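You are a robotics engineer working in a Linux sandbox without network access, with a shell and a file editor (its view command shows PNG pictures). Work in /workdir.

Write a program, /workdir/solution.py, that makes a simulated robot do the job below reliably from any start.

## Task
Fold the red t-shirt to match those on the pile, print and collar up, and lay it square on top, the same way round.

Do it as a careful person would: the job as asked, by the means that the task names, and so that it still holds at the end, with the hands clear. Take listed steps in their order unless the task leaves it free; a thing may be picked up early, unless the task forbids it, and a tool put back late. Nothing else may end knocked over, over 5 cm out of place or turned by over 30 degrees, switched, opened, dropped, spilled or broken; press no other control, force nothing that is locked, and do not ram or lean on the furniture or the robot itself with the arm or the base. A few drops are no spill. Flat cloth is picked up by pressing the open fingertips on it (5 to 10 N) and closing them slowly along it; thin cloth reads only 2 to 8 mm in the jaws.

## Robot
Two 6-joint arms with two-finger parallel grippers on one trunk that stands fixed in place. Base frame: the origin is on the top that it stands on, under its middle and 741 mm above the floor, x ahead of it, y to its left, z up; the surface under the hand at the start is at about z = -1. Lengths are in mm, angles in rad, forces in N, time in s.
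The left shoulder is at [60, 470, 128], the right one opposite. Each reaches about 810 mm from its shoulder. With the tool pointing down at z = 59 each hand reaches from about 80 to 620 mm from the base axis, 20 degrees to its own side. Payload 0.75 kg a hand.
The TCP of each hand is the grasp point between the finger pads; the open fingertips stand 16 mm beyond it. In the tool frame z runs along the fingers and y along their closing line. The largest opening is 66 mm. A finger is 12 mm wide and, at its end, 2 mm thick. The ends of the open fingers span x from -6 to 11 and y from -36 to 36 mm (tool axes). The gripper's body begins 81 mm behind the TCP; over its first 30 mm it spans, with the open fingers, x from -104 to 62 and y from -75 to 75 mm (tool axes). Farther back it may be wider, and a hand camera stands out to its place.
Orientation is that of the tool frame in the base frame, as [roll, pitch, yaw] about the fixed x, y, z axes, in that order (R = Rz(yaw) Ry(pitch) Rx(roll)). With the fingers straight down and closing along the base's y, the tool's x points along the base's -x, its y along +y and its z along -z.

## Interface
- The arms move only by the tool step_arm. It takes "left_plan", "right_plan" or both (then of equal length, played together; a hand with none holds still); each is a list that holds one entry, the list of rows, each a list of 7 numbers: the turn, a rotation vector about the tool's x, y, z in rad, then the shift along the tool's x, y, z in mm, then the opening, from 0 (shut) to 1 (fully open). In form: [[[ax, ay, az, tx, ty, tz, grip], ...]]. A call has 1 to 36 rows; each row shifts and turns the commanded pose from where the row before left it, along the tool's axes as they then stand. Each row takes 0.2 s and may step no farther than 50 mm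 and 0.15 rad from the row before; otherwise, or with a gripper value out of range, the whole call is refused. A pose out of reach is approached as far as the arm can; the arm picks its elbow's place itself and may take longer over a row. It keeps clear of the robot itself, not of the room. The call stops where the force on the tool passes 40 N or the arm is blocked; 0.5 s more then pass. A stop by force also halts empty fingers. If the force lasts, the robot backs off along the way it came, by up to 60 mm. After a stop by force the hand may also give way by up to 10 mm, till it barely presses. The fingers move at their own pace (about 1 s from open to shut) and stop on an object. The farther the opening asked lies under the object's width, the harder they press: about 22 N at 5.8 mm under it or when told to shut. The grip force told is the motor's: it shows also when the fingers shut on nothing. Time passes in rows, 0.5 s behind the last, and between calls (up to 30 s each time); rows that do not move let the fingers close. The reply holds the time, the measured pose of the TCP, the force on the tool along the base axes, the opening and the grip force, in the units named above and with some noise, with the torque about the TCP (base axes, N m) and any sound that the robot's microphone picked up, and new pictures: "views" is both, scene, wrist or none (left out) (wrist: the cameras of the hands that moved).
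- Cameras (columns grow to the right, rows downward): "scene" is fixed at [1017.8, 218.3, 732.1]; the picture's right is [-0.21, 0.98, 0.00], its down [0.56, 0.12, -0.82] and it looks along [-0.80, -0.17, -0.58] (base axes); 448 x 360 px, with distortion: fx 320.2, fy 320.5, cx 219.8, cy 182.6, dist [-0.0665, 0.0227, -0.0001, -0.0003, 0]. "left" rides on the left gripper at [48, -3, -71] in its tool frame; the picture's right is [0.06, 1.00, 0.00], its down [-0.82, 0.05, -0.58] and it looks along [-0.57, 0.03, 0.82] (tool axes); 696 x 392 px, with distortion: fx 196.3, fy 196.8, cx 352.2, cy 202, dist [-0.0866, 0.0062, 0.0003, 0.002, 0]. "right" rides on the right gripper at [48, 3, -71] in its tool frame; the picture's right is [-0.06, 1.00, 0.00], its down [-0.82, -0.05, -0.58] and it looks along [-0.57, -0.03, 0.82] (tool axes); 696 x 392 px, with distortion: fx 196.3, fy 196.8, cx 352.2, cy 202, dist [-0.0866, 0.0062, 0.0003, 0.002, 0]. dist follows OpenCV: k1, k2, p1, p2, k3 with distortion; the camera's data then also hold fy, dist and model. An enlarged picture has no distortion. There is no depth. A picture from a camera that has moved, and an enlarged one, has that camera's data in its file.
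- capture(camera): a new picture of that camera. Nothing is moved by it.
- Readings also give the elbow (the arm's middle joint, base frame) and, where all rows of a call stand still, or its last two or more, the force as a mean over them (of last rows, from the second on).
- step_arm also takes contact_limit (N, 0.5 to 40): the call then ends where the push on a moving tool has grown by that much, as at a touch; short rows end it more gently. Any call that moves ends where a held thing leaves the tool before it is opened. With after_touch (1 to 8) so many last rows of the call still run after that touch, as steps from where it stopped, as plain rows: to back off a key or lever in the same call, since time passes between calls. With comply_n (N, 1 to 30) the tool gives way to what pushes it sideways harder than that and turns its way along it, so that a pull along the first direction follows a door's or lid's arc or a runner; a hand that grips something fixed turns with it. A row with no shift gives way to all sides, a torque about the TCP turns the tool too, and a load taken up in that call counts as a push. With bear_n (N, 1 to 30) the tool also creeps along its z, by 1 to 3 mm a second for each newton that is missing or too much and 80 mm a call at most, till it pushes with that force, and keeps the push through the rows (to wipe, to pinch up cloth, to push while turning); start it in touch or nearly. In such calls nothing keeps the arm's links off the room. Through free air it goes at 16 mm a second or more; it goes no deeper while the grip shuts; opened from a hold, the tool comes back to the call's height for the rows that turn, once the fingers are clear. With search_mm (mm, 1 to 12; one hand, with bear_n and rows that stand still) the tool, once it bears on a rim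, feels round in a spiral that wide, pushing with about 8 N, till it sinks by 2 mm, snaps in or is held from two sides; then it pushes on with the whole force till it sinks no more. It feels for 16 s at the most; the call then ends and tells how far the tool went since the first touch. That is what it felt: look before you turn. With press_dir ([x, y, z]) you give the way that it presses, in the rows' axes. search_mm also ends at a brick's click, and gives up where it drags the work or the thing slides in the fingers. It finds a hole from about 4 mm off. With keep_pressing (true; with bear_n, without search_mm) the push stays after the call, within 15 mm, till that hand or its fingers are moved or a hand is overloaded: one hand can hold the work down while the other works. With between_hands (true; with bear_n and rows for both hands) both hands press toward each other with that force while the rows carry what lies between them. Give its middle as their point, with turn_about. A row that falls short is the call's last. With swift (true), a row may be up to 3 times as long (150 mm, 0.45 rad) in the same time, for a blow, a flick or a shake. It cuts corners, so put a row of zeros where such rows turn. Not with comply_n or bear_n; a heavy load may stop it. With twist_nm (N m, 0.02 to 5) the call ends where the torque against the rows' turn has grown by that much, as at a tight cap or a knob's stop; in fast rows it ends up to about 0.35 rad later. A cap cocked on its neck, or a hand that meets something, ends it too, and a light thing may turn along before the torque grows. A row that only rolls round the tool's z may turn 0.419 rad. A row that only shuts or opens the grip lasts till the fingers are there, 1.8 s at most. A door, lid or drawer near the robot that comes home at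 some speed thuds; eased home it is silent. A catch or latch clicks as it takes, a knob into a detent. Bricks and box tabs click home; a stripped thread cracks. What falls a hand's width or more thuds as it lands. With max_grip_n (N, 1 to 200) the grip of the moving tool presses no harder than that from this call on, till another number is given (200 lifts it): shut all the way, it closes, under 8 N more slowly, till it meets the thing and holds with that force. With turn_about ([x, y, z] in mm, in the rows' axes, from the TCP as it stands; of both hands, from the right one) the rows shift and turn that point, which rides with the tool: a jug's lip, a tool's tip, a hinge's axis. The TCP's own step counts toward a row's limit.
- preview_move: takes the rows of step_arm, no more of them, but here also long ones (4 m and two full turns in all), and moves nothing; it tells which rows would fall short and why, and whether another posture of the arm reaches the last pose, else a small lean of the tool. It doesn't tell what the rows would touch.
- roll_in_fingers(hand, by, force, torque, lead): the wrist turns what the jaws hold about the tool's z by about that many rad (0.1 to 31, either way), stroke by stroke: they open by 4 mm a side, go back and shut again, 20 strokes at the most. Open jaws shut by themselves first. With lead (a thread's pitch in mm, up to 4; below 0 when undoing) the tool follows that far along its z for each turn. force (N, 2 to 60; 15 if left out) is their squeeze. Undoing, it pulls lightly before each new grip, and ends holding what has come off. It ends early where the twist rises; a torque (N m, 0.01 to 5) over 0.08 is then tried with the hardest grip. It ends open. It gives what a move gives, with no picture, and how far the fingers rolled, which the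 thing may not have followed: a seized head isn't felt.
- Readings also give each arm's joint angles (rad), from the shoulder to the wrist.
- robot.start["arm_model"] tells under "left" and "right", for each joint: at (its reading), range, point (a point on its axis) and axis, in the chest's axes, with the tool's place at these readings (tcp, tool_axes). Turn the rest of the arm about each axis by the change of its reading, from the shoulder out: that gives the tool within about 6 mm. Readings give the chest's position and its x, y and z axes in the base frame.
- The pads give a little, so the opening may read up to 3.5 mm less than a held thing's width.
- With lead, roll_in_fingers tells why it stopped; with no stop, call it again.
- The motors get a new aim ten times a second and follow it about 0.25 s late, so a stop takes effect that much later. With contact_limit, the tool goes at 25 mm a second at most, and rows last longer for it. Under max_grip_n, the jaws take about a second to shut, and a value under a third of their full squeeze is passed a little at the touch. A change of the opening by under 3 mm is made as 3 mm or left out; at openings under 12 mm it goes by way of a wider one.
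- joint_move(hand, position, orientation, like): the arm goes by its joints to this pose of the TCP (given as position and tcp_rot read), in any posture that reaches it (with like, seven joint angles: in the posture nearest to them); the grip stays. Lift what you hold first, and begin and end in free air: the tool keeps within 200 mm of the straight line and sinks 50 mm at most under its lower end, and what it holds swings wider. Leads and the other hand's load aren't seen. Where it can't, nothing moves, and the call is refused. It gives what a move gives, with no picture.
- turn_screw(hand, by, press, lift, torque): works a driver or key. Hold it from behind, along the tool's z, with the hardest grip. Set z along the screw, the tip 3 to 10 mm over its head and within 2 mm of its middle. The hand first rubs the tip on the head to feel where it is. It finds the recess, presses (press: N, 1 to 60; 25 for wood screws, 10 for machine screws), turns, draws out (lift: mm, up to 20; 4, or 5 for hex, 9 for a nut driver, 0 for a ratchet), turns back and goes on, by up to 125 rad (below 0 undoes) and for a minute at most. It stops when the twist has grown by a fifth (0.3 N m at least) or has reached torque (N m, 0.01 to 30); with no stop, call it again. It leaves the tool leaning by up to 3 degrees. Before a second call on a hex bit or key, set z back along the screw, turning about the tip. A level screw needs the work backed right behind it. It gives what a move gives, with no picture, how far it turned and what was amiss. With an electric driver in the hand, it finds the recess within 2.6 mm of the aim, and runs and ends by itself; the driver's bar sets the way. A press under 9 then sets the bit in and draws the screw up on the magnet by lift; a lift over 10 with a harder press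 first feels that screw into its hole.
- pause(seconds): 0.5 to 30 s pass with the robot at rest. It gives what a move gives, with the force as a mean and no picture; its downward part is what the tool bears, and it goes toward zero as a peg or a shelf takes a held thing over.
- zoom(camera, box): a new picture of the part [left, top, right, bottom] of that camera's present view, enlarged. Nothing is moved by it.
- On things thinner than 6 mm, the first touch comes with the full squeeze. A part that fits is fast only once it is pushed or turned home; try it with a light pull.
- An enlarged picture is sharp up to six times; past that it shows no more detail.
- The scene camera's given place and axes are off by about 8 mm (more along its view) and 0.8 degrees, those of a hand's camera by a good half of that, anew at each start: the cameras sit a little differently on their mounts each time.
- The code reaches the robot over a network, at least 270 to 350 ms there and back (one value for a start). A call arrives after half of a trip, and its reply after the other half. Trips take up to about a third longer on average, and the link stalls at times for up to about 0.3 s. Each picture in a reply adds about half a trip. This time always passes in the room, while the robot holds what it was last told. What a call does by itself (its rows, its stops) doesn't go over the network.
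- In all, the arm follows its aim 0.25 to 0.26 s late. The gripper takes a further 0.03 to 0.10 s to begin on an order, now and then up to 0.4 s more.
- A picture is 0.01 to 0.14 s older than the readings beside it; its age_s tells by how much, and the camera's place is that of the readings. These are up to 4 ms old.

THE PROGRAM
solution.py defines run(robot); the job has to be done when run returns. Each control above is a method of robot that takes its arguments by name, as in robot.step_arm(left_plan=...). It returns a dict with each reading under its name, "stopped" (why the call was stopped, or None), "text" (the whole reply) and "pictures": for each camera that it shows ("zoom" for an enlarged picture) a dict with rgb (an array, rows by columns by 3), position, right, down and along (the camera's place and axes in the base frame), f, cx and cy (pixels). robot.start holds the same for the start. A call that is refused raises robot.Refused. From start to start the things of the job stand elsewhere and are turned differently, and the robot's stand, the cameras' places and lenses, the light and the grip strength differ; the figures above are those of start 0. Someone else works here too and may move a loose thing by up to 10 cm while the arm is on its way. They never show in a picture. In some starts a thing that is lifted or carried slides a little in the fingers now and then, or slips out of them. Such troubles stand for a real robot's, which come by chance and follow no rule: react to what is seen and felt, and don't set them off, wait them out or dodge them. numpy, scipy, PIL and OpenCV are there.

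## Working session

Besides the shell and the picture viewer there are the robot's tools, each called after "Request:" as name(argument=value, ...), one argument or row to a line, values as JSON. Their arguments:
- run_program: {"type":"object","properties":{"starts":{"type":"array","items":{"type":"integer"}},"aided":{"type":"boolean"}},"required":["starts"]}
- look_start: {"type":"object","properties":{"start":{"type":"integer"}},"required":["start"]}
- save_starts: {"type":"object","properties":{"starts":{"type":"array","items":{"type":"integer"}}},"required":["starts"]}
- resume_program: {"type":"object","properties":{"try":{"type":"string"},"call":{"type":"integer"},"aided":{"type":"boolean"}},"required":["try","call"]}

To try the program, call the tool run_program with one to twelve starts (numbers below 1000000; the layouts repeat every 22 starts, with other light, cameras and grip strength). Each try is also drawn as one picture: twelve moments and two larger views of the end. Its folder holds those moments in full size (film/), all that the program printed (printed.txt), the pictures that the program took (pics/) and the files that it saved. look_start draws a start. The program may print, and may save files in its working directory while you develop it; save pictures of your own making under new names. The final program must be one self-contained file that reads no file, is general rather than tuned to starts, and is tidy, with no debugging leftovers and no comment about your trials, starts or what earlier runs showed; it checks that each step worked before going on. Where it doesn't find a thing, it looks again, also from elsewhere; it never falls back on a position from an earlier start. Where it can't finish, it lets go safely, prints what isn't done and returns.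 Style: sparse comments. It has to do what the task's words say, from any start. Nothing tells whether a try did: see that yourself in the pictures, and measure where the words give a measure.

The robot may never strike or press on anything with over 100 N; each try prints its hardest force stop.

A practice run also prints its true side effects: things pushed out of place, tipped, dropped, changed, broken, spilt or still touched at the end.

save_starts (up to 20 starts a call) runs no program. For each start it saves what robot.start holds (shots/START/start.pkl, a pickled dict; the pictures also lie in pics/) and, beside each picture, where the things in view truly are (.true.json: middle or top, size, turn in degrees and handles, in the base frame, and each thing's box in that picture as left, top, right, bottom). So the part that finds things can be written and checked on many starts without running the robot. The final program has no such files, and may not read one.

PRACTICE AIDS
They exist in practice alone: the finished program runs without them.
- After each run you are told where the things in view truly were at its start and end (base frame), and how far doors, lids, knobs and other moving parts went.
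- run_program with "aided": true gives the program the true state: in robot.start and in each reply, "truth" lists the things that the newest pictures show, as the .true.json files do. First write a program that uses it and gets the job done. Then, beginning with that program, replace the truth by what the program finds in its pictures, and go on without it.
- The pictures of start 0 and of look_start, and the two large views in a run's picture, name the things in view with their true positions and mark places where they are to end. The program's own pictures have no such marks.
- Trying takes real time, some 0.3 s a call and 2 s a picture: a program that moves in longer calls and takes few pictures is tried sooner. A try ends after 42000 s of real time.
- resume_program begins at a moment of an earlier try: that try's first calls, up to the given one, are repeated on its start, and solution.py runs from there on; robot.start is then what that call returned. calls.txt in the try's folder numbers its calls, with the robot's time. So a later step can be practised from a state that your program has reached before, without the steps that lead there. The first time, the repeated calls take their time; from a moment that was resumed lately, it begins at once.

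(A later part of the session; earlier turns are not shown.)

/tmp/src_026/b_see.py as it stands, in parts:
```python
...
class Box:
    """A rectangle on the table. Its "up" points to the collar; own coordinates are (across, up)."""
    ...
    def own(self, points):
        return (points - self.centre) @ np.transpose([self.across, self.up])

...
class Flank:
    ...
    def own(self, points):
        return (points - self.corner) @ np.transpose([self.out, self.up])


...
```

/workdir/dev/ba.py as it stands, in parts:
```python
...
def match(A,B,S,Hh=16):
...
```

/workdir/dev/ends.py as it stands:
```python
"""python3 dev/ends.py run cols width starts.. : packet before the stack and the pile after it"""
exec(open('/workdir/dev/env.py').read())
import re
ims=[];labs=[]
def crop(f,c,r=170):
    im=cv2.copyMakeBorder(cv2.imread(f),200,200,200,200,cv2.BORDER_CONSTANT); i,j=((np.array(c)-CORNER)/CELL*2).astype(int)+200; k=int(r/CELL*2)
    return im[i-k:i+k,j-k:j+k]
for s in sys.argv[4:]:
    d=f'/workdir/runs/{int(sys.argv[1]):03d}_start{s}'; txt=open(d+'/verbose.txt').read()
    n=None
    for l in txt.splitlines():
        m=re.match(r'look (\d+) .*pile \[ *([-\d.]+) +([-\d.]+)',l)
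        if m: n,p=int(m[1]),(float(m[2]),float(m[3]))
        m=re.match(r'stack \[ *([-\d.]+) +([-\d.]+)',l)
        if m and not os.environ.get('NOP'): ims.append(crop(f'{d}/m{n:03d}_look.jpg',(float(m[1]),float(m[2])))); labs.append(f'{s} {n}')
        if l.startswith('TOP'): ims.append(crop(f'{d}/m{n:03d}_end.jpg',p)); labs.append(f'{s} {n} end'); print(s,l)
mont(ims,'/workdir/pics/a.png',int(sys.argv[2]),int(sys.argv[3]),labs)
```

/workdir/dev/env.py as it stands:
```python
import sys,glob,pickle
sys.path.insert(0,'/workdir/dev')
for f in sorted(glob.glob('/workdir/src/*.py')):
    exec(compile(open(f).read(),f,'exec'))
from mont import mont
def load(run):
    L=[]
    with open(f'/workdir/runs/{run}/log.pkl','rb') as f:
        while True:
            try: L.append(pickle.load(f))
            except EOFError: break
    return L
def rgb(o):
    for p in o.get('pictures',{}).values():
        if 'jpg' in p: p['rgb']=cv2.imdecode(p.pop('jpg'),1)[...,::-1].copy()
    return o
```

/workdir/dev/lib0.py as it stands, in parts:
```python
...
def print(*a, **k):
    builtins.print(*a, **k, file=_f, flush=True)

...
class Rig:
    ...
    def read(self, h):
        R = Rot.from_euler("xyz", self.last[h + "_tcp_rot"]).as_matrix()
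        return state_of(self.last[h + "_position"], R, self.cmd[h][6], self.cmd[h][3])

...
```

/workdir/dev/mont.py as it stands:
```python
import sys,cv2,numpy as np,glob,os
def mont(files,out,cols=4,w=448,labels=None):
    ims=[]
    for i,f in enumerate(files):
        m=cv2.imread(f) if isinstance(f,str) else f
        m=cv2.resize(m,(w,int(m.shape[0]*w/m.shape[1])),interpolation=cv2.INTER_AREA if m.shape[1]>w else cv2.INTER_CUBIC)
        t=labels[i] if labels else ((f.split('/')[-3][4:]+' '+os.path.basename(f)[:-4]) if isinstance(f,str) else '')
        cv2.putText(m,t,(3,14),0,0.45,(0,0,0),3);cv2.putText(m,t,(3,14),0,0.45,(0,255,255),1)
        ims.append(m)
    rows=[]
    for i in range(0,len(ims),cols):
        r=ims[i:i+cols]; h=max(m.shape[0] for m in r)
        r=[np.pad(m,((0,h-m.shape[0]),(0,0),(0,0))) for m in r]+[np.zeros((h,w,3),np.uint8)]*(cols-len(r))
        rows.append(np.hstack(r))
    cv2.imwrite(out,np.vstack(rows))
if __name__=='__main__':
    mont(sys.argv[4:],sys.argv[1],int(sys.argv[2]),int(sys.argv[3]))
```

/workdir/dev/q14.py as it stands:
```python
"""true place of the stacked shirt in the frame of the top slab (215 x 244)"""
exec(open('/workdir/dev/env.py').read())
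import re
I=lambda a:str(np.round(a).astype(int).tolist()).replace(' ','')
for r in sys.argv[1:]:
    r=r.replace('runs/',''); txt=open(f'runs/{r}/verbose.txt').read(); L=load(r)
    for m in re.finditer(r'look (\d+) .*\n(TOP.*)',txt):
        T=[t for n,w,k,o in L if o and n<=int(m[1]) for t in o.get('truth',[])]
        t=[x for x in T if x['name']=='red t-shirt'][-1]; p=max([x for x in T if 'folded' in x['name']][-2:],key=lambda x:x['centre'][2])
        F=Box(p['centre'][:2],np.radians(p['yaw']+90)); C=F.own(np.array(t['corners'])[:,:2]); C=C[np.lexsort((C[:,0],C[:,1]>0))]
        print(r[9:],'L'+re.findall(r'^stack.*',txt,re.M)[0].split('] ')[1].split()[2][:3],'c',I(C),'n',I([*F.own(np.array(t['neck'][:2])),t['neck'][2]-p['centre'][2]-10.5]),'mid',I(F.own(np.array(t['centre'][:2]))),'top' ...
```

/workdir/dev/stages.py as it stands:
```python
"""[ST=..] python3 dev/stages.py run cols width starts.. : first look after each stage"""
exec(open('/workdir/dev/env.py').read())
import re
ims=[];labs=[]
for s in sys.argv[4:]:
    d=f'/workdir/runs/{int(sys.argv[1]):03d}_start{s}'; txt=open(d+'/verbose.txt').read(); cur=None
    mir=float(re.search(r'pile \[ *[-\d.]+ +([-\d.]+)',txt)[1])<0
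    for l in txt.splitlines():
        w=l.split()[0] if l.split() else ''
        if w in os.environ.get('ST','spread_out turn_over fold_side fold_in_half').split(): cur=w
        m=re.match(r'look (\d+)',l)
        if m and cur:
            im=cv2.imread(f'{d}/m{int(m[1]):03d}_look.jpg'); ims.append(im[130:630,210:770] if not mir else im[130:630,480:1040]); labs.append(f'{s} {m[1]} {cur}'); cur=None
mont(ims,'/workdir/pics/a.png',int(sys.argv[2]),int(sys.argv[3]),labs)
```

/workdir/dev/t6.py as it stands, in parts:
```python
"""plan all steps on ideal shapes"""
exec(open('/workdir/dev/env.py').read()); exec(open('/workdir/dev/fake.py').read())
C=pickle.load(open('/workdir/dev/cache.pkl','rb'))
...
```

Request:
run_program(
  starts=[990,992,995,998,999,1176,1003,1004,1005,1006,1007,1009],
  aided=true,
)

```text
start 990: the program ran to its end; ended at 421 s after 107 calls; force stops 0; side effects: none; picture: runs/030_start990/film.png
truly, at the start (base frame, mm): red t-shirt middle [428.0, -251.0, 27.0], its own corners (two of the hem, then the upper outer ends) [[504.0, -277.0, -1.0], [441.0, -223.0, 2.0], [446.0, -166.0, -2.0], [477.0, -344.0, -2.0]], the middle of its top edge [331.0, -220.0, 6.0], 18% lying open; folded red t-shirt middle [290.0, 248.0, 28.0], turned 80.0 degrees; folded red t-shirt middle [281.0, 252.0, 7.0], turned 77.0 degrees
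truly, at the end (base frame, mm): red t-shirt middle [293.0, 243.0, 56.0], its own corners (two of the hem, then the upper outer ends) [[191.0, 186.0, 40.0], [266.0, 317.0, 42.0], [207.0, 266.0, 47.0], [340.0, 222.0, 53.0]], the middle of its top edge [164.0, 246.0, 31.0], 28% lying open; folded red t-shirt middle [290.0, 248.0, 28.0], turned 80.0 degrees; folded red t-shirt middle [281.0, 252.0, 7.0], turned 77.0 degrees
shake spread turn turn turn side in_half stack 420.2
The shirt lies folded on the pile.
real 3726 s

start 992: the program ran to its end; ended at 394 s after 101 calls; force stops 0; side effects: none; picture: runs/030_start992/film.png
truly, at the start (base frame, mm): red t-shirt middle [293.0, -13.0, 22.0], its own corners (two of the hem, then the upper outer ends) [[359.0, -59.0, -6.0], [313.0, 10.0, -3.0], [334.0, 63.0, -6.0], [314.0, -116.0, -6.0]], the middle of its top edge [208.0, 44.0, 2.0], 18% lying open; folded red t-shirt middle [367.0, 448.0, 24.0], turned 106.0 degrees; folded red t-shirt middle [357.0, 437.0, 3.0], turned 103.0 degrees
truly, at the end (base frame, mm): red t-shirt middle [373.0, 439.0, 47.0], its own corners (two of the hem, then the upper outer ends) [[328.0, 373.0, 41.0], [317.0, 503.0, 40.0], [318.0, 431.0, 52.0], [344.0, 407.0, 49.0]], the middle of its top edge [241.0, 423.0, 23.0], 32% lying open; folded red t-shirt middle [368.0, 432.0, 24.0], turned 98.0 degrees; folded red t-shirt middle [353.0, 426.0, 3.0], turned 98.0 degrees
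shake spread turn side in_half shove stack shove 393.0
The shirt lies folded on the pile.
real 3284 s

start 995: the program ran to its end; ended at 534 s after 136 calls; force stops 0; side effects: none; picture: runs/030_start995/film.png
truly, at the start (base frame, mm): red t-shirt middle [278.0, -218.0, 24.0], its own corners (two of the hem, then the upper outer ends) [[357.0, -202.0, -4.0], [275.0, -187.0, -2.0], [251.0, -136.0, -5.0], [367.0, -274.0, -5.0]], the middle of its top edge [178.0, -240.0, 3.0], 18% lying open; folded red t-shirt middle [262.0, 222.0, 25.0], turned 97.0 degrees; folded red t-shirt middle [250.0, 214.0, 4.0], turned 95.0 degrees
truly, at the end (base frame, mm): red t-shirt middle [447.0, -76.0, 10.0], its own corners (two of the hem, then the upper outer ends) [[466.0, 68.0, -4.0], [314.0, -30.0, -2.0], [415.0, -276.0, 9.0], [410.0, 28.0, 9.0]], the middle of its top edge [406.0, -171.0, -5.0], 32% lying open; folded red t-shirt middle [264.0, 234.0, 25.0], turned 97.0 degrees; folded red t-shirt middle [253.0, 224.0, 4.0], turned 96.0 degrees
shove shake spread turn turn turn side in_half shake shake shove 533.4
Not done: the shirt does not lie folded on the pile.
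real 4345 s

start 998: the program ran to its end; ended at 381 s after 100 calls; force stops 0; side effects: none; picture: runs/030_start998/film.png
truly, at the start (base frame, mm): red t-shirt middle [250.0, -8.0, 26.0], its own corners (two of the hem, then the upper outer ends) [[327.0, -29.0, -3.0], [261.0, 21.0, 0.0], [263.0, 78.0, -3.0], [304.0, -98.0, -3.0]], the middle of its top edge [151.0, 18.0, 5.0], 18% lying open; folded red t-shirt middle [367.0, 366.0, 27.0], turned 66.0 degrees; folded red t-shirt middle [357.0, 366.0, 6.0], turned 64.0 degrees
truly, at the end (base frame, mm): red t-shirt middle [383.0, 345.0, 51.0], its own corners (two of the hem, then the upper outer ends) [[279.0, 334.0, 47.0], [330.0, 419.0, 54.0], [401.0, 357.0, 42.0], [332.0, 279.0, 49.0]], the middle of its top edge [264.0, 389.0, 39.0], 30% lying open; folded red t-shirt middle [368.0, 348.0, 27.0], turned 62.0 degrees; folded red t-shirt middle [361.0, 352.0, 6.0], turned 63.0 degrees
shake spread turn side in_half shove stack shove 380.0
The shirt lies folded on the pile.
real 3206 s

start 999: the program ran to its end; ended at 376 s after 94 calls; force stops 2, the hardest at 52 N; side effects: none; picture: runs/030_start999/film.png
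truly, at the start (base frame, mm): red t-shirt middle [117.0, 153.0, 30.0], its own corners (two of the hem, then the upper outer ends) [[39.0, 171.0, 2.0], [107.0, 124.0, 5.0], [108.0, 67.0, 1.0], [59.0, 241.0, 1.0]], the middle of its top edge [217.0, 132.0, 9.0], 18% lying open; folded red t-shirt middle [219.0, -259.0, 31.0], turned -104.0 degrees; folded red t-shirt middle [229.0, -260.0, 10.0], turned -106.0 degrees
truly, at the end (base frame, mm): red t-shirt middle [198.0, -264.0, 57.0], its own corners (two of the hem, then the upper outer ends) [[277.0, -224.0, 46.0], [252.0, -363.0, 45.0], [163.0, -293.0, 49.0], [255.0, -240.0, 52.0]], the middle of its top edge [314.0, -325.0, 43.0], 29% lying open; folded red t-shirt middle [219.0, -259.0, 31.0], turned -104.0 degrees; folded red t-shirt middle [229.0, -260.0, 10.0], turned -106.0 degrees
shake spread turn turn side in_half stack 375.0
The shirt lies folded on the pile.
real 3583 s

start 1176: the program ran to its end; ended at 738 s after 169 calls; force stops 0; side effects: none; picture: runs/030_start1176/film.png
truly, at the start (base frame, mm): red t-shirt middle [193.0, -137.0, 27.0], its own corners (two of the hem, then the upper outer ends) [[273.0, -146.0, -1.0], [200.0, -107.0, 2.0], [193.0, -50.0, -1.0], [261.0, -217.0, -1.0]], the middle of its top edge [92.0, -127.0, 7.0], 17% lying open; folded red t-shirt middle [163.0, 228.0, 29.0], turned 103.0 degrees; folded red t-shirt middle [153.0, 215.0, 8.0], turned 100.0 degrees
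truly, at the end (base frame, mm): red t-shirt middle [352.0, -59.0, 17.0], its own corners (two of the hem, then the upper outer ends) [[438.0, -110.0, -36.0], [410.0, -32.0, 1.0], [296.0, 72.0, 1.0], [310.0, -216.0, 4.0]], the middle of its top edge [254.0, 23.0, 7.0], 26% lying open; folded red t-shirt middle [164.0, 221.0, 29.0], turned 100.0 degrees; folded red t-shirt middle [171.0, 212.0, 8.0], turned 97.0 degrees
shove draw_in draw_in draw_in draw_in draw_in draw_in draw_in draw_in draw_in draw_in draw_in draw_in draw_in draw_in draw_in shove 737.2
Not done: the shirt does not lie folded on the pile.
real 4269 s

start 1003: the program ran to its end; ended at 705 s after 177 calls; force stops 0; side effects: none; picture: runs/030_start1003/film.png
truly, at the start (base frame, mm): red t-shirt middle [127.0, 137.0, 24.0], its own corners (two of the hem, then the upper outer ends) [[53.0, 168.0, -5.0], [112.0, 110.0, -2.0], [104.0, 54.0, -5.0], [84.0, 233.0, -5.0]], the middle of its top edge [222.0, 99.0, 3.0], 18% lying open; folded red t-shirt middle [155.0, -247.0, 25.0], turned -125.0 degrees; folded red t-shirt middle [165.0, -245.0, 4.0], turned -127.0 degrees
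truly, at the end (base frame, mm): red t-shirt middle [254.0, 24.0, 11.0], its own corners (two of the hem, then the upper outer ends) [[277.0, 88.0, -2.0], [320.0, 34.0, -2.0], [237.0, 31.0, -1.0], [281.0, 46.0, 13.0]], the middle of its top edge [311.0, 68.0, 34.0], 27% lying open; folded red t-shirt middle [171.0, -220.0, 25.0], turned -120.0 degrees; folded red t-shirt middle [194.0, -238.0, 4.0], turned -120.0 degrees
Setback: the pile is not where it was pushed.
shove shake spread turn turn side in_half draw_in shake spread turn turn side in_half draw_in shove! 704.6
Not done: the shirt does not lie folded on the pile.
real 4754 s

start 1004: the program ran to its end; ended at 420 s after 109 calls; force stops 0; side effects: none; picture: runs/030_start1004/film.png
truly, at the start (base frame, mm): red t-shirt middle [228.0, -171.0, 27.0], its own corners (two of the hem, then the upper outer ends) [[307.0, -158.0, -1.0], [227.0, -140.0, 2.0], [205.0, -87.0, -2.0], [314.0, -230.0, -2.0]], the middle of its top edge [127.0, -188.0, 6.0], 18% lying open; folded red t-shirt middle [230.0, 196.0, 28.0], turned 60.0 degrees; folded red t-shirt middle [220.0, 193.0, 7.0], turned 57.0 degrees
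truly, at the end (base frame, mm): red t-shirt middle [257.0, 190.0, 52.0], its own corners (two of the hem, then the upper outer ends) [[162.0, 171.0, 43.0], [223.0, 258.0, 46.0], [237.0, 191.0, 50.0], [229.0, 144.0, 48.0]], the middle of its top edge [133.0, 232.0, 39.0], 30% lying open; folded red t-shirt middle [250.0, 194.0, 28.0], turned 64.0 degrees; folded red t-shirt middle [247.0, 210.0, 7.0], turned 65.0 degrees
shove shake spread turn side in_half shove stack shove 419.6
The shirt lies folded on the pile.
real 3456 s

start 1005: the program ran to its end; ended at 386 s after 100 calls; force stops 0; side effects: none; picture: runs/030_start1005/film.png
truly, at the start (base frame, mm): red t-shirt middle [323.0, -111.0, 27.0], its own corners (two of the hem, then the upper outer ends) [[402.0, -128.0, -1.0], [333.0, -82.0, 2.0], [332.0, -25.0, -2.0], [383.0, -198.0, -2.0]], the middle of its top edge [223.0, -91.0, 7.0], 18% lying open; folded red t-shirt middle [395.0, 464.0, 29.0], turned 88.0 degrees; folded red t-shirt middle [386.0, 462.0, 8.0], turned 86.0 degrees
truly, at the end (base frame, mm): red t-shirt middle [409.0, 464.0, 45.0], its own corners (two of the hem, then the upper outer ends) [[323.0, 422.0, 51.0], [333.0, 577.0, 4.0], [374.0, 481.0, 44.0], [401.0, 444.0, 51.0]], the middle of its top edge [290.0, 473.0, 40.0], 31% lying open; folded red t-shirt middle [403.0, 436.0, 29.0], turned 82.0 degrees; folded red t-shirt middle [386.0, 442.0, 8.0], turned 84.0 degrees
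shake spread turn side in_half shove stack shove 384.9
The shirt lies folded on the pile.
real 3319 s

start 1006: the program ran to its end; ended at 394 s after 100 calls; force stops 0; side effects: none; picture: runs/030_start1006/film.png
truly, at the start (base frame, mm): red t-shirt middle [402.0, -169.0, 29.0], its own corners (two of the hem, then the upper outer ends) [[480.0, -190.0, 1.0], [413.0, -141.0, 4.0], [414.0, -84.0, 1.0], [458.0, -259.0, 1.0]], the middle of its top edge [303.0, -145.0, 9.0], 17% lying open; folded red t-shirt middle [349.0, 290.0, 31.0], turned 67.0 degrees; folded red t-shirt middle [339.0, 287.0, 10.0], turned 64.0 degrees
truly, at the end (base frame, mm): red t-shirt middle [363.0, 293.0, 56.0], its own corners (two of the hem, then the upper outer ends) [[260.0, 283.0, 44.0], [308.0, 359.0, 55.0], [385.0, 293.0, 53.0], [313.0, 228.0, 57.0]], the middle of its top edge [250.0, 329.0, 43.0], 28% lying open; folded red t-shirt middle [352.0, 292.0, 31.0], turned 63.0 degrees; folded red t-shirt middle [346.0, 295.0, 10.0], turned 62.0 degrees
shake spread turn side in_half shove stack shove 392.9
The shirt lies folded on the pile.
real 3418 s

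start 1007: the program ran to its end; ended at 379 s after 100 calls; force stops 0; side effects: none; picture: runs/030_start1007/film.png
truly, at the start (base frame, mm): red t-shirt middle [269.0, -83.0, 21.0], its own corners (two of the hem, then the upper outer ends) [[330.0, -135.0, -7.0], [292.0, -62.0, -4.0], [317.0, -11.0, -8.0], [280.0, -187.0, -8.0]], the middle of its top edge [191.0, -18.0, 0.0], 18% lying open; folded red t-shirt middle [337.0, 330.0, 22.0], turned 67.0 degrees; folded red t-shirt middle [327.0, 330.0, 1.0], turned 64.0 degrees
truly, at the end (base frame, mm): red t-shirt middle [338.0, 323.0, 45.0], its own corners (two of the hem, then the upper outer ends) [[246.0, 286.0, 43.0], [305.0, 392.0, 46.0], [268.0, 345.0, 36.0], [264.0, 319.0, 35.0]], the middle of its top edge [223.0, 385.0, 21.0], 32% lying open; folded red t-shirt middle [334.0, 321.0, 22.0], turned 64.0 degrees; folded red t-shirt middle [327.0, 326.0, 1.0], turned 63.0 degrees
shake spread turn side in_half shove stack shove 378.1
The shirt lies folded on the pile.
real 3241 s

start 1009: the program ran to its end; ended at 425 s after 113 calls; force stops 0; side effects: none; picture: runs/030_start1009/film.png
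truly, at the start (base frame, mm): red t-shirt middle [260.0, -254.0, 22.0], its own corners (two of the hem, then the upper outer ends) [[336.0, -279.0, -6.0], [273.0, -226.0, -3.0], [278.0, -169.0, -7.0], [309.0, -346.0, -7.0]], the middle of its top edge [163.0, -222.0, 2.0], 18% lying open; folded red t-shirt middle [285.0, 202.0, 23.0], turned 120.0 degrees; folded red t-shirt middle [279.0, 194.0, 3.0], turned 117.0 degrees
truly, at the end (base frame, mm): red t-shirt middle [289.0, 201.0, 47.0], its own corners (two of the hem, then the upper outer ends) [[223.0, 162.0, 46.0], [219.0, 210.0, 49.0], [247.0, 148.0, 64.0], [294.0, 134.0, 43.0]], the middle of its top edge [165.0, 152.0, 38.0], 29% lying open; folded red t-shirt middle [281.0, 195.0, 23.0], turned 114.0 degrees; folded red t-shirt middle [267.0, 197.0, 3.0], turned 113.0 degrees
shove shake spread turn side in_half shove stack shove 424.3
The shirt lies folded on the pile.
real 3487 s
```

```bash
cd /workdir; ls -d runs/02[6-9]_* runs/03* | sed 's/runs.//' | tr '\n' ' '; echo; diff -rq src /tmp/src_026; python3 dev/q14.py runs/030_*; for s in 995 1003 990; do echo == $s; grep -E "^(shake_out|spread_out|turn_over|fold_side|fold_in|stack|draw_in|tidy|SETB|TOP|no plan|shove|REGRIP)" runs/030_start$s/verbose.txt | cut -c1-140; done
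```

```text
030_start1003 030_start1004 030_start1005 030_start1006 030_start1007 030_start1009 030_start1176 030_start990 030_start992 030_start995 030_start998 030_start999 
1004 L233 c [[-108,-109],[114,-114],[-113,112],[99,109]] n [-16,121,0] mid [0,-8] top 50 TOP [-3 -3 ] 220 226 3 0 64 0 [ 3 45 ] [11 8 4 5 ]
1005 L229 c [[-90,-105],[139,-105],[-94,97],[137,111]] n [17,117,2] mid [23,-1] top 40 TOP [-6 2 ] 245 226 0 0 60 0 [ 9 37 ] [ 4 -3 -1 5 ]
1006 L232 c [[-92,-117],[112,-110],[-116,87],[94,108]] n [-14,107,2] mid [4,-9] top 48 TOP [ 1 -8 ] 213 214 6 0 68 0 [ 3 26 ] [11 10 3 -2 ]
1007 L243 c [[-107,-110],[120,-108],[-125,102],[123,110]] n [10,127,-10] mid [4,-3] top 48 TOP [ 1 -1 ] 230 240 4 0 56 0 [17 46 ] [18 19 8 12 ]
1009 L253 c [[-97,-111],[86,-125],[-95,132],[118,99]] n [7,124,6] mid [3,-9] top 38 TOP [-1 -5 ] 206 236 -2 0 64 0 [-4 37 ] [4 4 9 6 ]
990 L234 c [[-94,-97],[103,-105],[-77,132],[108,107]] n [-24,124,-8] mid [-4,-4] top 48 TOP [ 4 -1 ] 208 181 1 0 78 0 [16 38 ] [ -2 5 -18 -2 ]
992 L249 c [[-85,-113],[114,-115],[-110,123],[113,116]] n [6,127,-10] mid [4,-6] top 44 TOP [2 0 ] 213 240 2 0 70 0 [10 54 ] [1 9 6 6 ]
998 L244 c [[-102,-119],[112,-120],[-118,96],[88,103]] n [-13,110,2] mid [3,-15] top 42 TOP [-1 -7 ] 228 228 4 0 64 0 [ 2 26 ] [14 13 7 2 ]
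999 L240 c [[-101,-109],[113,-117],[-99,99],[124,83]] n [41,108,2] mid [10,-19] top 48 TOP [ 7 -11 ] 220 225 -1 0 68 0 [-3 15 ] [ -0 15 10 -10 ]
== 995
shove {'left': array([148.51953448, 191.78120506,   5.30754706,  -3.03330452,   0.3479499 ,   0.03782682,   1.        ])} 52 26 [305. 237.] 
shake_out [165.  -82.5] -15.0 8 196
spread_out [135. -90.] -10.0 360 11 287
turn_over -59 [ 240.  -412.5] 102.0 49 55 421 435
tidy 1 [-1.06 -0.4   0.  ]
turn_over -29 [ 240.  -412.5] 102.0 49 -20 426 416
turn_over -59 [ 240.  -412.5] 102.0 49 55 430 435
tidy 1 [ 0.   -0.34  0.  ]
fold_side {'right': array([-29.36668368,  27.95875474]), 'left': array([ 18.11559386, 347.03654381])} {'right': np.float64(-50.0806364762217
tidy 2 [ 0.39 -0.33  0.27 -0.02  0.  ]
fold_in_half [ 296. -183.] 207 447 225.72160177568355 {'left': array([-90.09766868, 192.4652268 ]), 'right': array([ 87.09321116, 170.960642
tidy 3 [ 0.31 -0.19  0.53 -0.19  1.82]
shake_out [165.  -82.5] -15.0 8 181
REGRIP {'left': np.float64(1.0), 'right': np.float64(0.0)}
shake_out [165.  -82.5] -15.0 7 288
REGRIP {'left': np.float64(1.0), 'right': np.float64(0.0)}
shove {'left': array([434.9371956 , 258.47156527,   5.30754706,  -0.04407174,  -0.34966015,   0.01542012,   1.        ])} 55 10 [271. 225.] 
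== 1003
shove {'right': array([  24.53736225, -228.04530949,    5.6544386 ,    2.51938242,    0.28440729,   -0.20399141,    1.        ])} 94 35 [ 31
shake_out [247.5  52.5] 25.0 2 203
spread_out [135.   67.5] 10.0 390 8 287
turn_over -29 [225. 405.] -98.0 45 -20 382 416
turn_over -61 [225. 405.] -98.0 46 55 470 436
tidy 1 [-0.14  0.37  0.  ]
fold_side {'left': array([-30.4287673 ,  29.30003063]), 'right': array([ 46.49576285, 360.80895401])} {'left': np.float64(-57.06574553650279
tidy 2 [0.54 0.2  0.41 0.05 0.  ]
fold_in_half [283. 166.] 207 467 238.40167199410712 {'right': array([ 86.14893824, 196.85836847]), 'left': array([-88.14228281, 183.7393877 
tidy 3 [ 0.88 -0.53  0.34 -0.35 -1.05]
shake_out [240.   52.5] 25.0 2 171
no plan (0, [('left', [216.0, 236.0], 173), ('right', [386.0, 214.0], 0)])
draw_in [397.5 222.5] [310. -30.]
shake_out [240.   52.5] 25.0 2 293
spread_out [142.5  45. ] 15.0 360 8 198
turn_over -29 [225. 405.] -98.0 46 -20 369 416
turn_over -63 [225. 405.] -98.0 42 55 462 437
tidy 1 [0.61 0.11 0.  ]
fold_side {'left': array([-39.20093097,  32.83272846]), 'right': array([ 66.65293511, 285.68174624])} {'left': np.float64(-78.67319592816602
tidy 2 [ 0.49  0.18  0.28 -0.24  0.  ]
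fold_in_half [273. 158.] 205 467 235.36158351286682 {'right': array([ 82.06459922, 193.08529156]), 'left': array([-71.01254182, 184.05701283
tidy 3 [ 0.5  -1.66  0.27 -0.33 -0.49]
shake_out [247.5  52.5] 25.0 2 147
no plan (0, [('left', [205.0, 243.0], 171), ('right', [349.0, 218.0], 0)])
draw_in [360.  227.5] [330. -10.]
shove {'right': array([ 436.43438244, -322.35537986,    5.6544386 ,   -0.22692998,   -0.34102659,    0.07874555,    1.        ])} 168 31 [ 1
SETBACK the pile is not where it was pushed
== 990
shake_out [202.5 -60. ] -25.0 3 195
spread_out [142.5 -82.5] -10.0 390 9 287
turn_over -59 [ 240.  -412.5] 102.0 50 55 445 434
tidy 1 [-1.26 -0.05  0.  ]
turn_over -29 [ 240.  -412.5] 102.0 49 -20 437 416
turn_over -59 [ 240.  -412.5] 102.0 49 55 407 435
tidy 1 [ 0.53 -0.02  0.  ]
fold_side {'right': array([-33.34682021,  31.89541577]), 'left': array([ 59.30832417, 286.03740766])} {'right': np.float64(-72.0019945407980
tidy 2 [ 0.09 -0.29  0.41 -0.08  0.  ]
fold_in_half [ 285. -194.] 200 449 232.0385939380108 {'left': array([-79.71163713, 191.13812335]), 'right': array([ 80.31958836, 187.1147291
tidy 3 [ 0.12 -0.28  0.5  -0.22  1.08]
stack [244.56228379 -57.40022856] 5.060717316277786 210.23970065991898 234.74343498113262 -2.1122408295955557 {'left': np.float64(104.803571
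REGRIP {'left': np.float64(-1.0), 'right': np.float64(0.0)}
TOP [ 4. -1.] 208 181 1.0 78.0 [16. 38.] [ -2.   5. -18.  -2.]ls: cannot access 'runs/02[6-9]_*': No such file or directory
```

```bash
cd /workdir && python3 dev/stages.py 30 6 320 995 990 999 1003; cp pics/a.png pics/b.png; NOP=1 python3 dev/ends.py 30 5 330 990 992 998 999 1004 1005 1006 1007 1009 >/dev/null
```

```text
(no output)
```

View /workdir/pics/b.png

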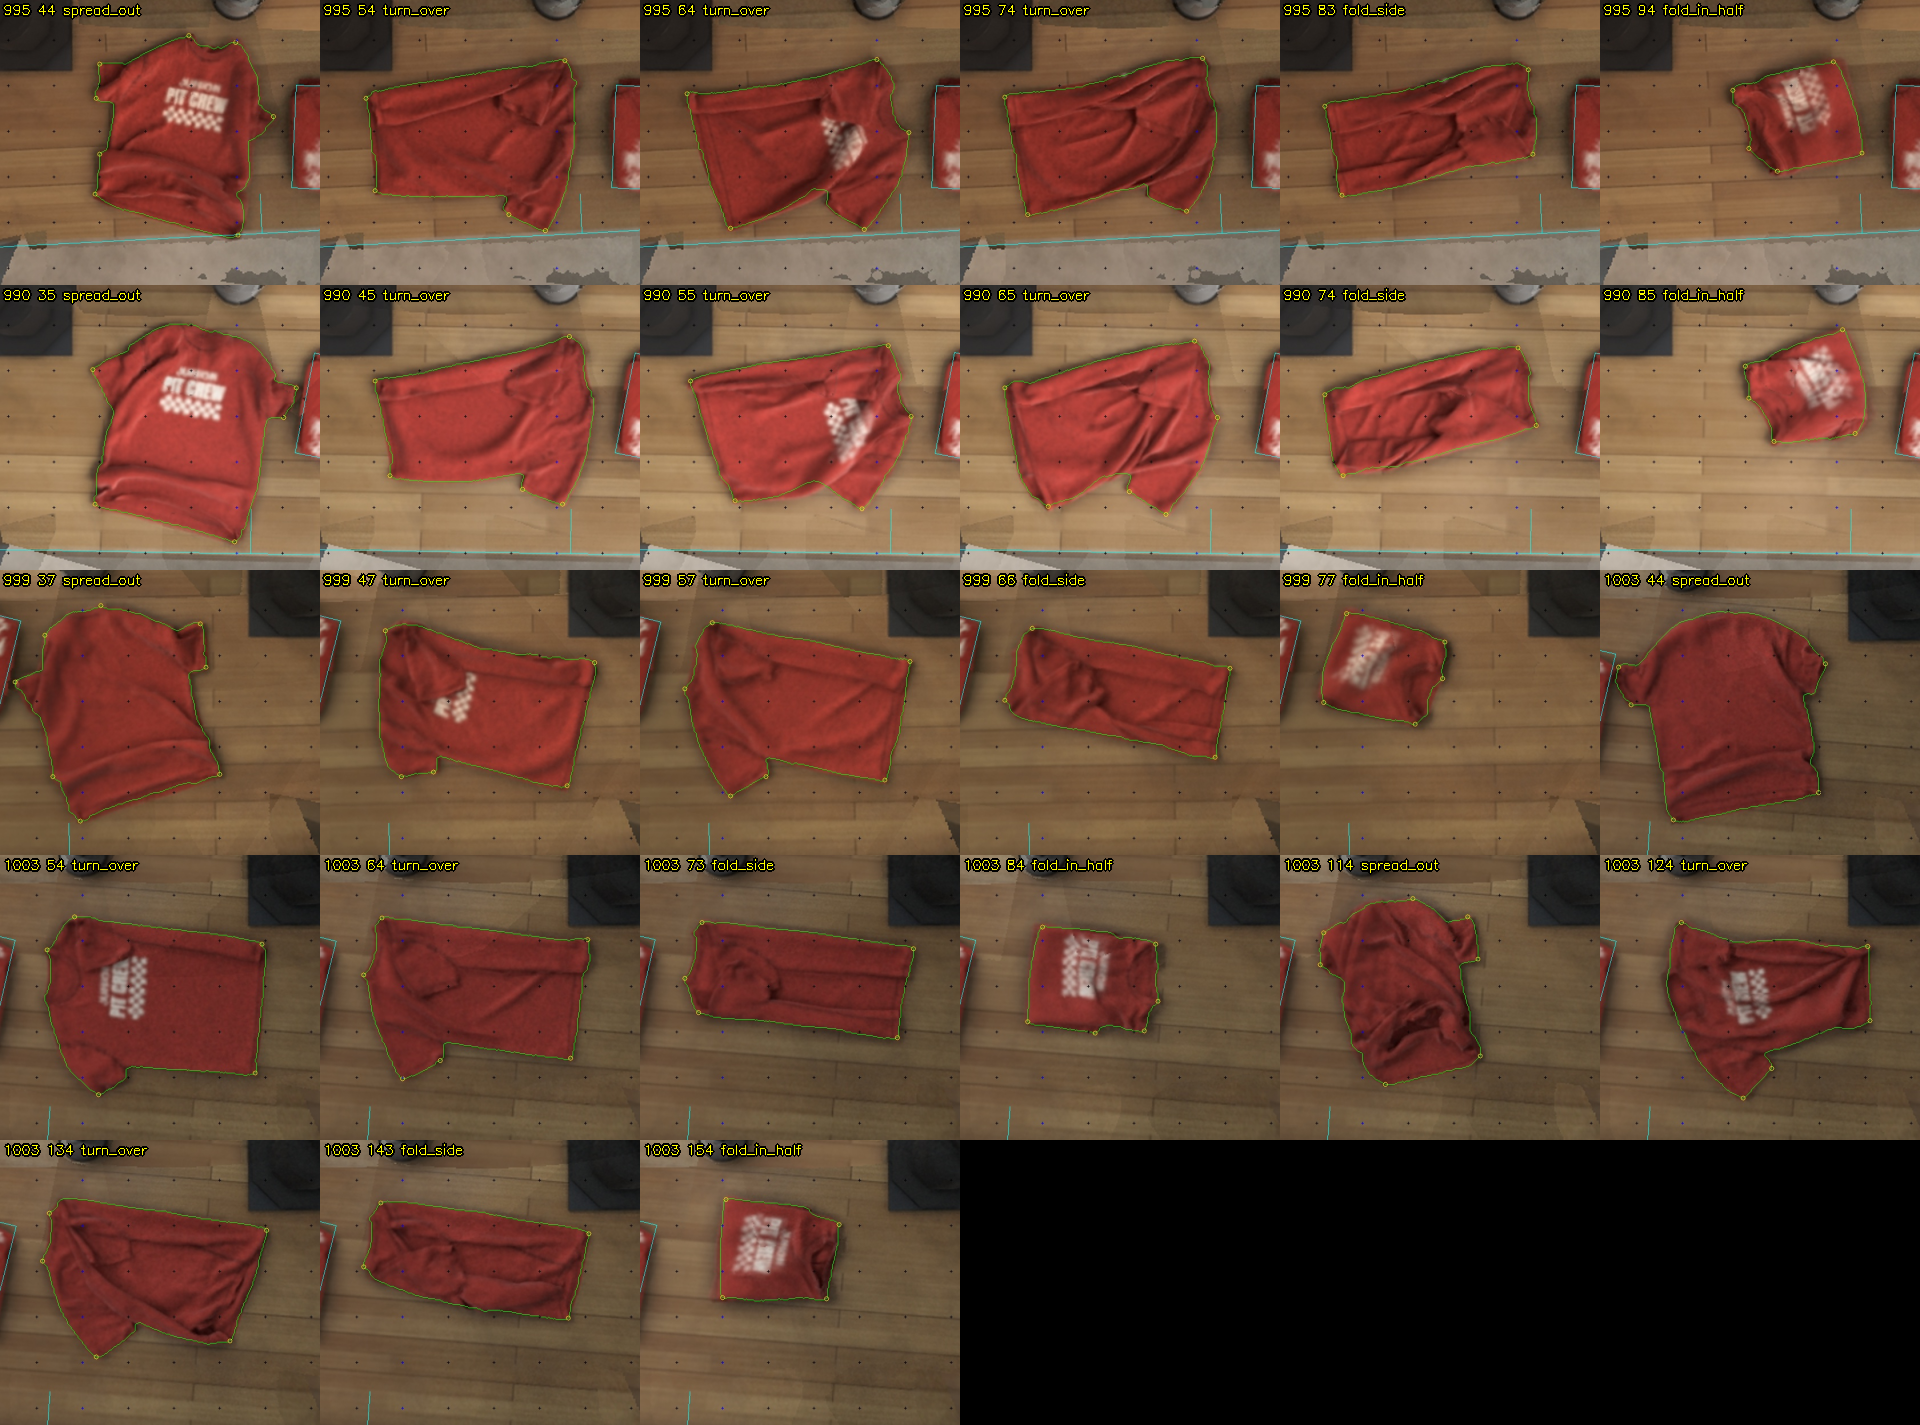

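View /workdir/pics/a.png

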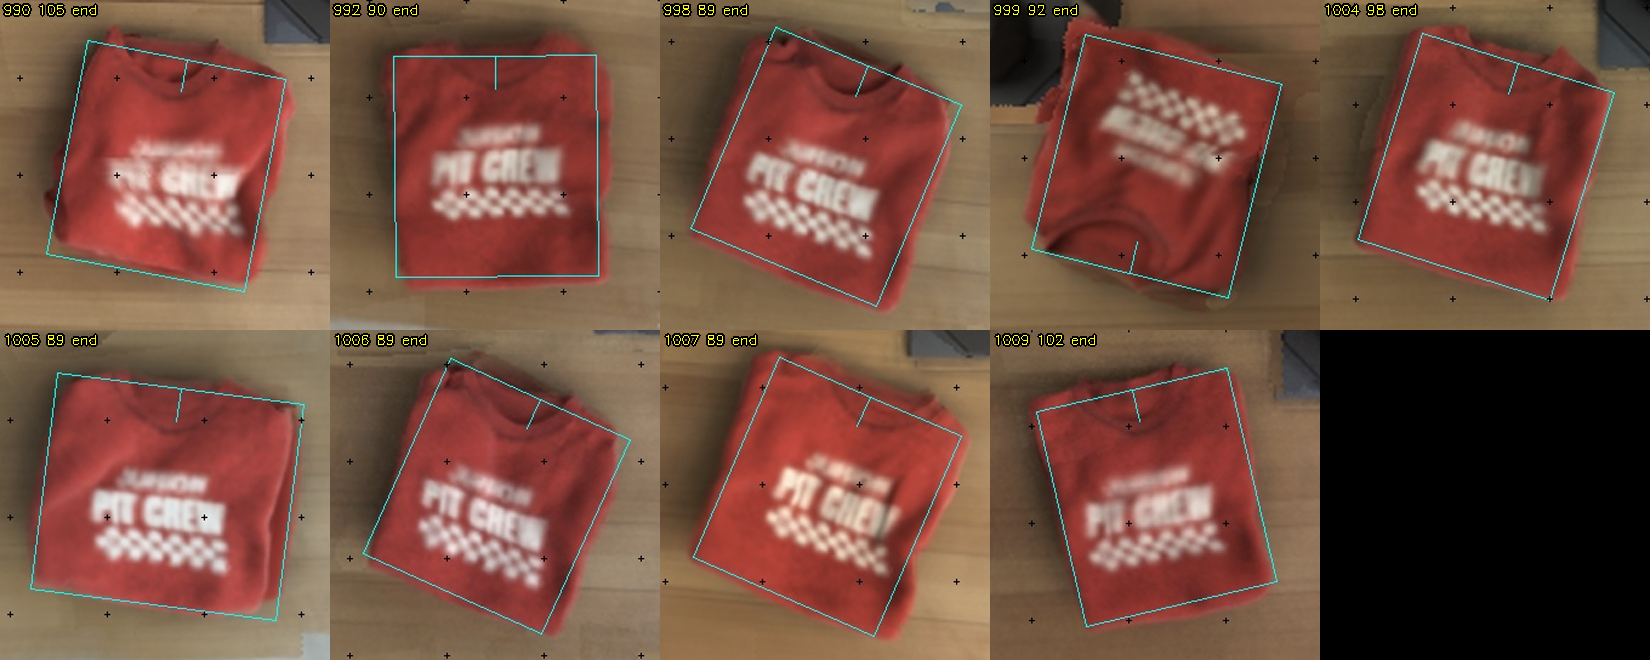

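```bash
cd /workdir && grep -E "^(look|stack|shove|tidy|held|REGRIP)|close_on" runs/030_start1005/verbose.txt | tail -15| cut -c1-260; cat > dev/q26.py <<'E'
"""slab offsets after each push"""
exec(open('/workdir/dev/env.py').read())
import re
I=lambda a:str(np.round(a).astype(int).tolist()).replace(' ','')
for d in sys.argv[1:]:
    L={n:o for n,w,k,o in load(d[5:]) if o}; out=[]; want=True
    for l in open(d+'/verbose.txt'):
        if l.startswith('shove'): want=True
        m=re.match(r'look (\d+) .*pile \[ *([-\d.]+) +([-\d.]+) *\] (\S+) (\d+) (\d+)',l)
        if m and want:
            want=False; n=int(m[1])
            for k in range(n,n-6,-1):
                P=sorted([t for t in L.get(k,{}).get('truth',[]) if 'fold' in t['name']],key=lambda t:-t['centre'][2])
                if len(P)==2:
                    b=Box(P[0]['centre'][:2],np.radians(P[0]['yaw']+90)); out.append(f"{I([*b.own(np.array(P[1]['centre'][:2])),P[1]['yaw']-P[0]['yaw']])} est{I(b.own(np.array([float(m[2]),float(m[3])])))}{m[5]}x{m[6]}"); break
    if len(out)>1: print(d[5:8],d[14:],*out,sep=' | ')
E
python3 dev/q26.py runs/030_* runs/025_*
```

```text
[56] close_on<pinch t=227.4 real=1733 rows=4 | l [134  21  15] e[1 2 2] F[ 0 -1  2] w50.9 | r [313  52  15] e[-1 -5 -9] F[ -5 -12   0] w48.6
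[57] close_on<pinch t=229.2 real=1782 rows=5 | l [133  19  -6] e[1 2 7] F[ 0  3 14] w51.2 | r [314  55  -6] e[ 0 -4  9] F[ -8 -18  18] w47.7
[58] close_on<pinch t=231.9 real=1867 rows=2 | l [133  19  24] e[  0   8 -15] F[ 1 -1 -3] w3.8 | r [314  55  24] e[ -4  -4 -12] F[-3 -9 -1] w4.2
look 64 area 49868.75 pile [391. 466.] 177.0 214 223 36 [  3. -61.]
tidy 3 [ 0.4  -0.54  0.55 -0.2   0.45]
shove {'left': array([401.44599378, 577.87024299,  10.22449681,   1.51092943,  -0.0209409 ,  -0.34937298,   1.        ])} 294 0 [365. 228.] 171.0
look 73 area 49843.75 pile [378. 261.] 173.0 255 224 36 [-12. -61.]
stack [235.2442905  -44.39890243] 5.010981321976894 221.3255220601087 229.96294605762967 -1.9943489849632332 {'left': np.float64(109.43252264059562), 'right': np.float64(-110.27219828389131)} 157 -37
[76] close_on<pinch t=302.2 real=2299 rows=4 | l [135 -39  19] e[ 0  5 -1] F[ 1 -1  2] w55.0 | r [316  17  19] e[ 0 -1 -2] F[1 2 2] w53.4
[77] close_on<pinch t=304.1 real=2354 rows=5 | l [135 -42  -1] e[0 6 5] F[-1  7 12] w54.7 | r [316  18  -1] e[ 1 -2  8] F[ 1  1 18] w52.5
[78] close_on<pinch t=307.1 real=2512 rows=11 | l [151 -37  26] e[ -2   8 -16] F[ 1  0 -2] w6.7 | r [300  13  26] e[  0  -6 -16] F[-1 -2  0] w8.0
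held {'left': array([93.71489294, -2.80191377]), 'right': array([-95.64015324,   1.30617691])}
look 89 area 0.0 pile [378. 261.] 173.0 255 224 36 [-12. -61.]
shove {'left': array([365.45367938, 129.2781169 ,  10.22449681,  -1.69575664,   0.06231768,   0.49610131,   1.        ])} 208 7 [394. 470.] 179.0
look 98 area 0.0 pile [400. 452.] 175.0 223 225 60 [ 23. -27.]
030 | 1003 | [-7,7,-2] est[-1,-1]207x223 | [8,-37,-10] est[-1,-18]202x259 | [4,29,0] est[6,-18]204x266
030 | 1004 | [-8,7,-3] est[-1,5]204x224 | [-1,9,-3] est[1,7]205x224 | [14,10,-1] est[3,5]207x223 | [13,10,1] est[-3,2]222x227
030 | 1005 | [-2,9,-2] est[4,5]208x218 | [72,7,7] est[31,3]255x224 | [4,18,2] est[15,5]223x225
030 | 1006 | [-7,8,-3] est[-1,-3]205x221 | [5,9,-2] est[1,-2]202x220 | [0,7,-1] est[5,-9]214x214
030 | 1007 | [-4,9,-3] est[-1,-2]207x226 | [6,10,-1] est[1,-2]203x225 | [1,8,-1] est[2,-2]231x245
030 | 1009 | [-4,9,-3] est[-1,-4]205x227 | [-9,14,-3] est[2,-5]204x226 | [3,14,-1] est[5,-5]201x227 | [8,12,-1] est[2,-10]204x236
030 | 1176 | [-10,13,-3] est[-1,2]204x221 | [-4,18,-2] est[-1,3]203x224 | [-10,-5,-3] est[1,2]201x225
030 | 992 | [-8,13,-3] est[-3,-3]206x228 | [10,12,2] est[2,-1]208x227 | [-4,16,0] est[6,-4]212x240
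030 | 995 | [-6,13,-2] est[0,-1]205x224 | [-3,14,-1] est[0,-1]207x225 | [-9,12,-1] est[1,-1]206x224
030 | 998 | [-4,9,-2] est[-2,-4]208x224 | [14,9,-1] est[0,-4]207x225 | [0,8,1] est[1,-8]226x234
025 | 881 | [-7,13,-3] est[-1,0]204x224 | [4,21,-2] est[-2,1]205x222 | [2,19,-2] est[-3,1]207x222 | [2,19,-3] est[-2,1]205x222 | [11,18,-2] est[-3,0]207x221 | [-1,13,-3] est[-6,-4]217x219
025 | 883 | [-4,10,-2] est[4,4]204x226 | [13,11,-1] est[4,3]205x224 | [-3,14,-2] est[3,0]223x244
025 | 884 | [2,10,-3] est[1,4]205x226 | [4,10,-2] est[1,4]206x226 | [18,11,-1] est[5,2]215x235
025 | 887 | [-9,12,-2] est[-2,3]204x227 | [-1,9,-3] est[-2,3]205x226 | [8,9,-3] est[-1,2]204x225 | [4,13,-5] est[-4,1]217x225
025 | 889 | [-1,10,-2] est[-1,-16]206x201 | [-14,40,-4] est[-6,5]216x232 | [-22,41,-4] est[-5,10]210x234 | [-16,9,-5] est[-5,2]213x225 | [-18,11,-4] est[-6,1]212x225 | [-19,11,-4] est[-6,1]215x225 | [-19,11,-4] est[-8,1]219x224
025 | 891 | [-1,9,-3] est[3,1]205x225 | [13,8,0] est[3,-1]206x221 | [13,9,0] est[4,6]215x239
025 | 892 | [-1,9,-2] est[5,2]204x221 | [20,9,1] est[7,1]204x220 | [1,10,0] est[12,8]233x213
025 | 893 | [-7,7,-2] est[-2,1]210x225 | [2,-5,-5] est[-3,-2]203x231 | [1,0,-5] est[-2,0]204x230 | [3,4,-3] est[4,-2]229x241 | [1,4,-4] est[4,-2]230x241
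025 | 898 | [-10,14,-2] est[1,3]204x228 | [0,13,-2] est[2,0]204x222 | [0,13,-2] est[-2,-7]209x231
025 | 900 | [2,10,-2] est[0,0]203x222 | [6,11,-2] est[0,-2]205x221 | [1,9,-2] est[-4,1]226x228 | [6,10,-2] est[-4,0]226x229
025 | 901 | [-4,9,-2] est[5,3]206x218 | [16,10,3] est[8,1]209x227 | [19,9,2] est[7,0]208x222 | [1,12,0] est[10,-3]211x233 | [2,11,0] est[11,-4]211x233
```

```bash
cd /workdir && grep -n "(first, run_up" /tmp/src_021/d_job.py /tmp/src_024/d_job.py runs/017_start560/solution.py runs/016_start447/solution.py | cut -c1-200; python3 dev/q26.py runs/024_* runs/021_* | sed 's/ est[^ ]*//g'; grep "passed its limit" runs/030_start999/verbose.txt | sed 's/(the readings.*one//' | cut -c1-260; grep -B2 -m1 "passed its limit" runs/030_start999/verbose.txt | head -2 | cut -c1-200; grep -E "^(shake_out|draw_in|no plan|pairs|   )" runs/030_start1176/verbose.txt | head -14 | cut -c1-230
```

```text
/tmp/src_021/d_job.py:404:            steps = [(first, run_up + 10, 90), (first, run_up, 10), *((p, 0, 10) for p in poses),
/tmp/src_024/d_job.py:409:            steps = [(first, run_up + 10, 90), (first, run_up, 10), *((p, 0, 10) for p in poses),
024 | 772 | [-8,13,-3] | [13,10,-2] | [-2,13,-2]
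024 | 775 | [-6,13,-2] | [0,8,-2] | [-8,12,-2]
024 | 778 | [-4,9,-2] | [2,9,-1] | [0,8,-2]
024 | 780 | [-10,13,-3] | [5,13,0] | [2,14,0]
024 | 783 | [-7,7,-2] | [3,7,-3] | [-5,12,-5] | [-3,5,-5] | [-3,5,-5] | [-3,1,-4]
024 | 784 | [-8,7,-3] | [-7,8,-3] | [3,10,-2] | [1,10,-2]
024 | 785 | [-2,9,-2] | [12,6,-1] | [14,7,-1]
024 | 786 | [-7,8,-3] | [0,8,-2] | [-2,6,-2]
024 | 787 | [-4,9,-3] | [3,11,-1] | [-1,9,-2]
024 | 789 | [-4,9,-3] | [-8,13,-3] | [-1,11,-3]
021 | 1101 | [-8,14,-3] | [-3,-9,-1] | [1,-8,-1] | [8,0,-1] | [7,3,-1]
021 | 661 | [-7,13,-3] | [-5,8,-3] | [2,8,-2] | [-7,5,-3]
021 | 663 | [-4,10,-2] | [14,12,-2] | [-3,14,-2] | [-6,13,-1]
021 | 664 | [2,10,-3] | [5,10,-3] | [15,9,-1]
021 | 667 | [-9,13,-2] | [-1,9,-3] | [0,12,-4]
021 | 671 | [-1,9,-3] | [11,5,0] | [13,7,-1]
021 | 672 | [-1,9,-2] | [4,10,-3] | [7,10,-3] | [5,13,-2] | [6,-1,0]
021 | 678 | [-10,14,-2] | [4,15,0] | [3,11,0] | [4,9,0] | [4,10,0]
021 | 680 | [2,10,-2] | [10,10,-1] | [7,11,-1] | [8,11,-1]
[18] close_on<pinch t=71.2 real=206 rows=2 stops so far: 1, the hardest at 52 N stopped in row 1 (left hand): the force on the tool passed its limit at 52 N (the readings are from after the  | l [ 30 244  24] e[  5  -1 -24] F[0 0 0] w25.5 | r [107  61  21] e[ 
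[19] close_on<pinch t=72.8 real=249 rows=6 stops so far: 2, the hardest at 52 N stopped in row 4 (left hand): the force on the tool passed its limit at 40 N (the readings are from after the  | l [ 30 244  25] e[  5  -1 -25] F[-1 -1  1] w2.5 | r [107  61  21] e
[16] close_on<pinch t=68.1 real=139 rows=4 | l [ 32 243  10] e[ 3 -2  3] F[ 0 -1  4] w46.0 | r [109  61  10] e[ 3  0 -2] F[0 1 2] w46.0
[17] close_on<pinch t=70.0 real=177 rows=5 | l [ 30 244  -6] e[ 4 -3  6] F[-3  7 24] w46.9 | r [107  61  -9] e[ 5  6 11] F[ 0 -3 15] w45.9
pairs [(26, [175.0, -35.0], [285.0, -225.0]), (-17, [175.0, -35.0], [155.0, -245.0]), (-40, [88.0, -90.0], [285.0, -225.0])]
shake_out [ 90.  -67.5] -0.0 123 195
no plan (21161, [('left', [176.0, -49.0], 125), ('right', [273.0, -218.0], 210)]) 
   [-1.6  1.6] stop 10 ['left hit'] {'left': [380.0, 150.0, 8.8, -1.6, 0.0, 0.0], 'right': [380.0, -285.0, 8.8, 1.6, 0.0, 0.0]} 
   [-1.6  1. ] stop 10 ['left hit'] {'left': [380.0, 150.0, 8.8, -1.6, 0.0, 0.0], 'right': [380.0, -285.0, 8.8, 1.0, 0.0, 0.0]} 
   [-1.6  2.1] stop 10 ['left hit'] {'left': [380.0, 150.0, 8.8, -1.6, 0.0, 0.0], 'right': [380.0, -285.0, 8.8, 2.1, 0.0, 0.0]} 
   [-1.6  2.4] stop 10 ['left hit'] {'left': [380.0, 150.0, 8.8, -1.6, 0.0, 0.0], 'right': [380.0, -285.0, 8.8, 2.4, 0.0, 0.0]}
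draw_in [175. -35.] [350.  40.]
pairs [(107, [370.0, 28.0], [222.0, -192.0]), (12, [370.0, 28.0], [285.0, -158.0]), (-1, [370.0, 28.0], [155.0, -78.0])]
shake_out [ 97.5 -67.5] -0.0 125 246
no plan (29655, [('left', [356.0, 25.0], 174), ('right', [219.0, -179.0], 182)]) 
   [-1.6  1.6] stop 10 ['left hit'] {'left': [387.5, 150.0, 8.8, -1.6, 0.0, 0.0], 'right': [387.5, -285.0, 8.8, 1.6, 0.0, 0.0]} 
   [-1.8  1.6] stop 10 ['left hit'] {'left': [387.5, 150.0, 8.8, -1.8, 0.0, 0.0], 'right': [387.5, -285.0, 8.8, 1.6, 0.0, 0.0]} 
   [-1.   1.8] stop 10 ['left hit'] {'left': [387.5, 150.0, 8.8, -1.0, 0.0, 0.0], 'right': [387.5, -285.0, 8.8, 1.8, 0.0, 0.0]} 
```

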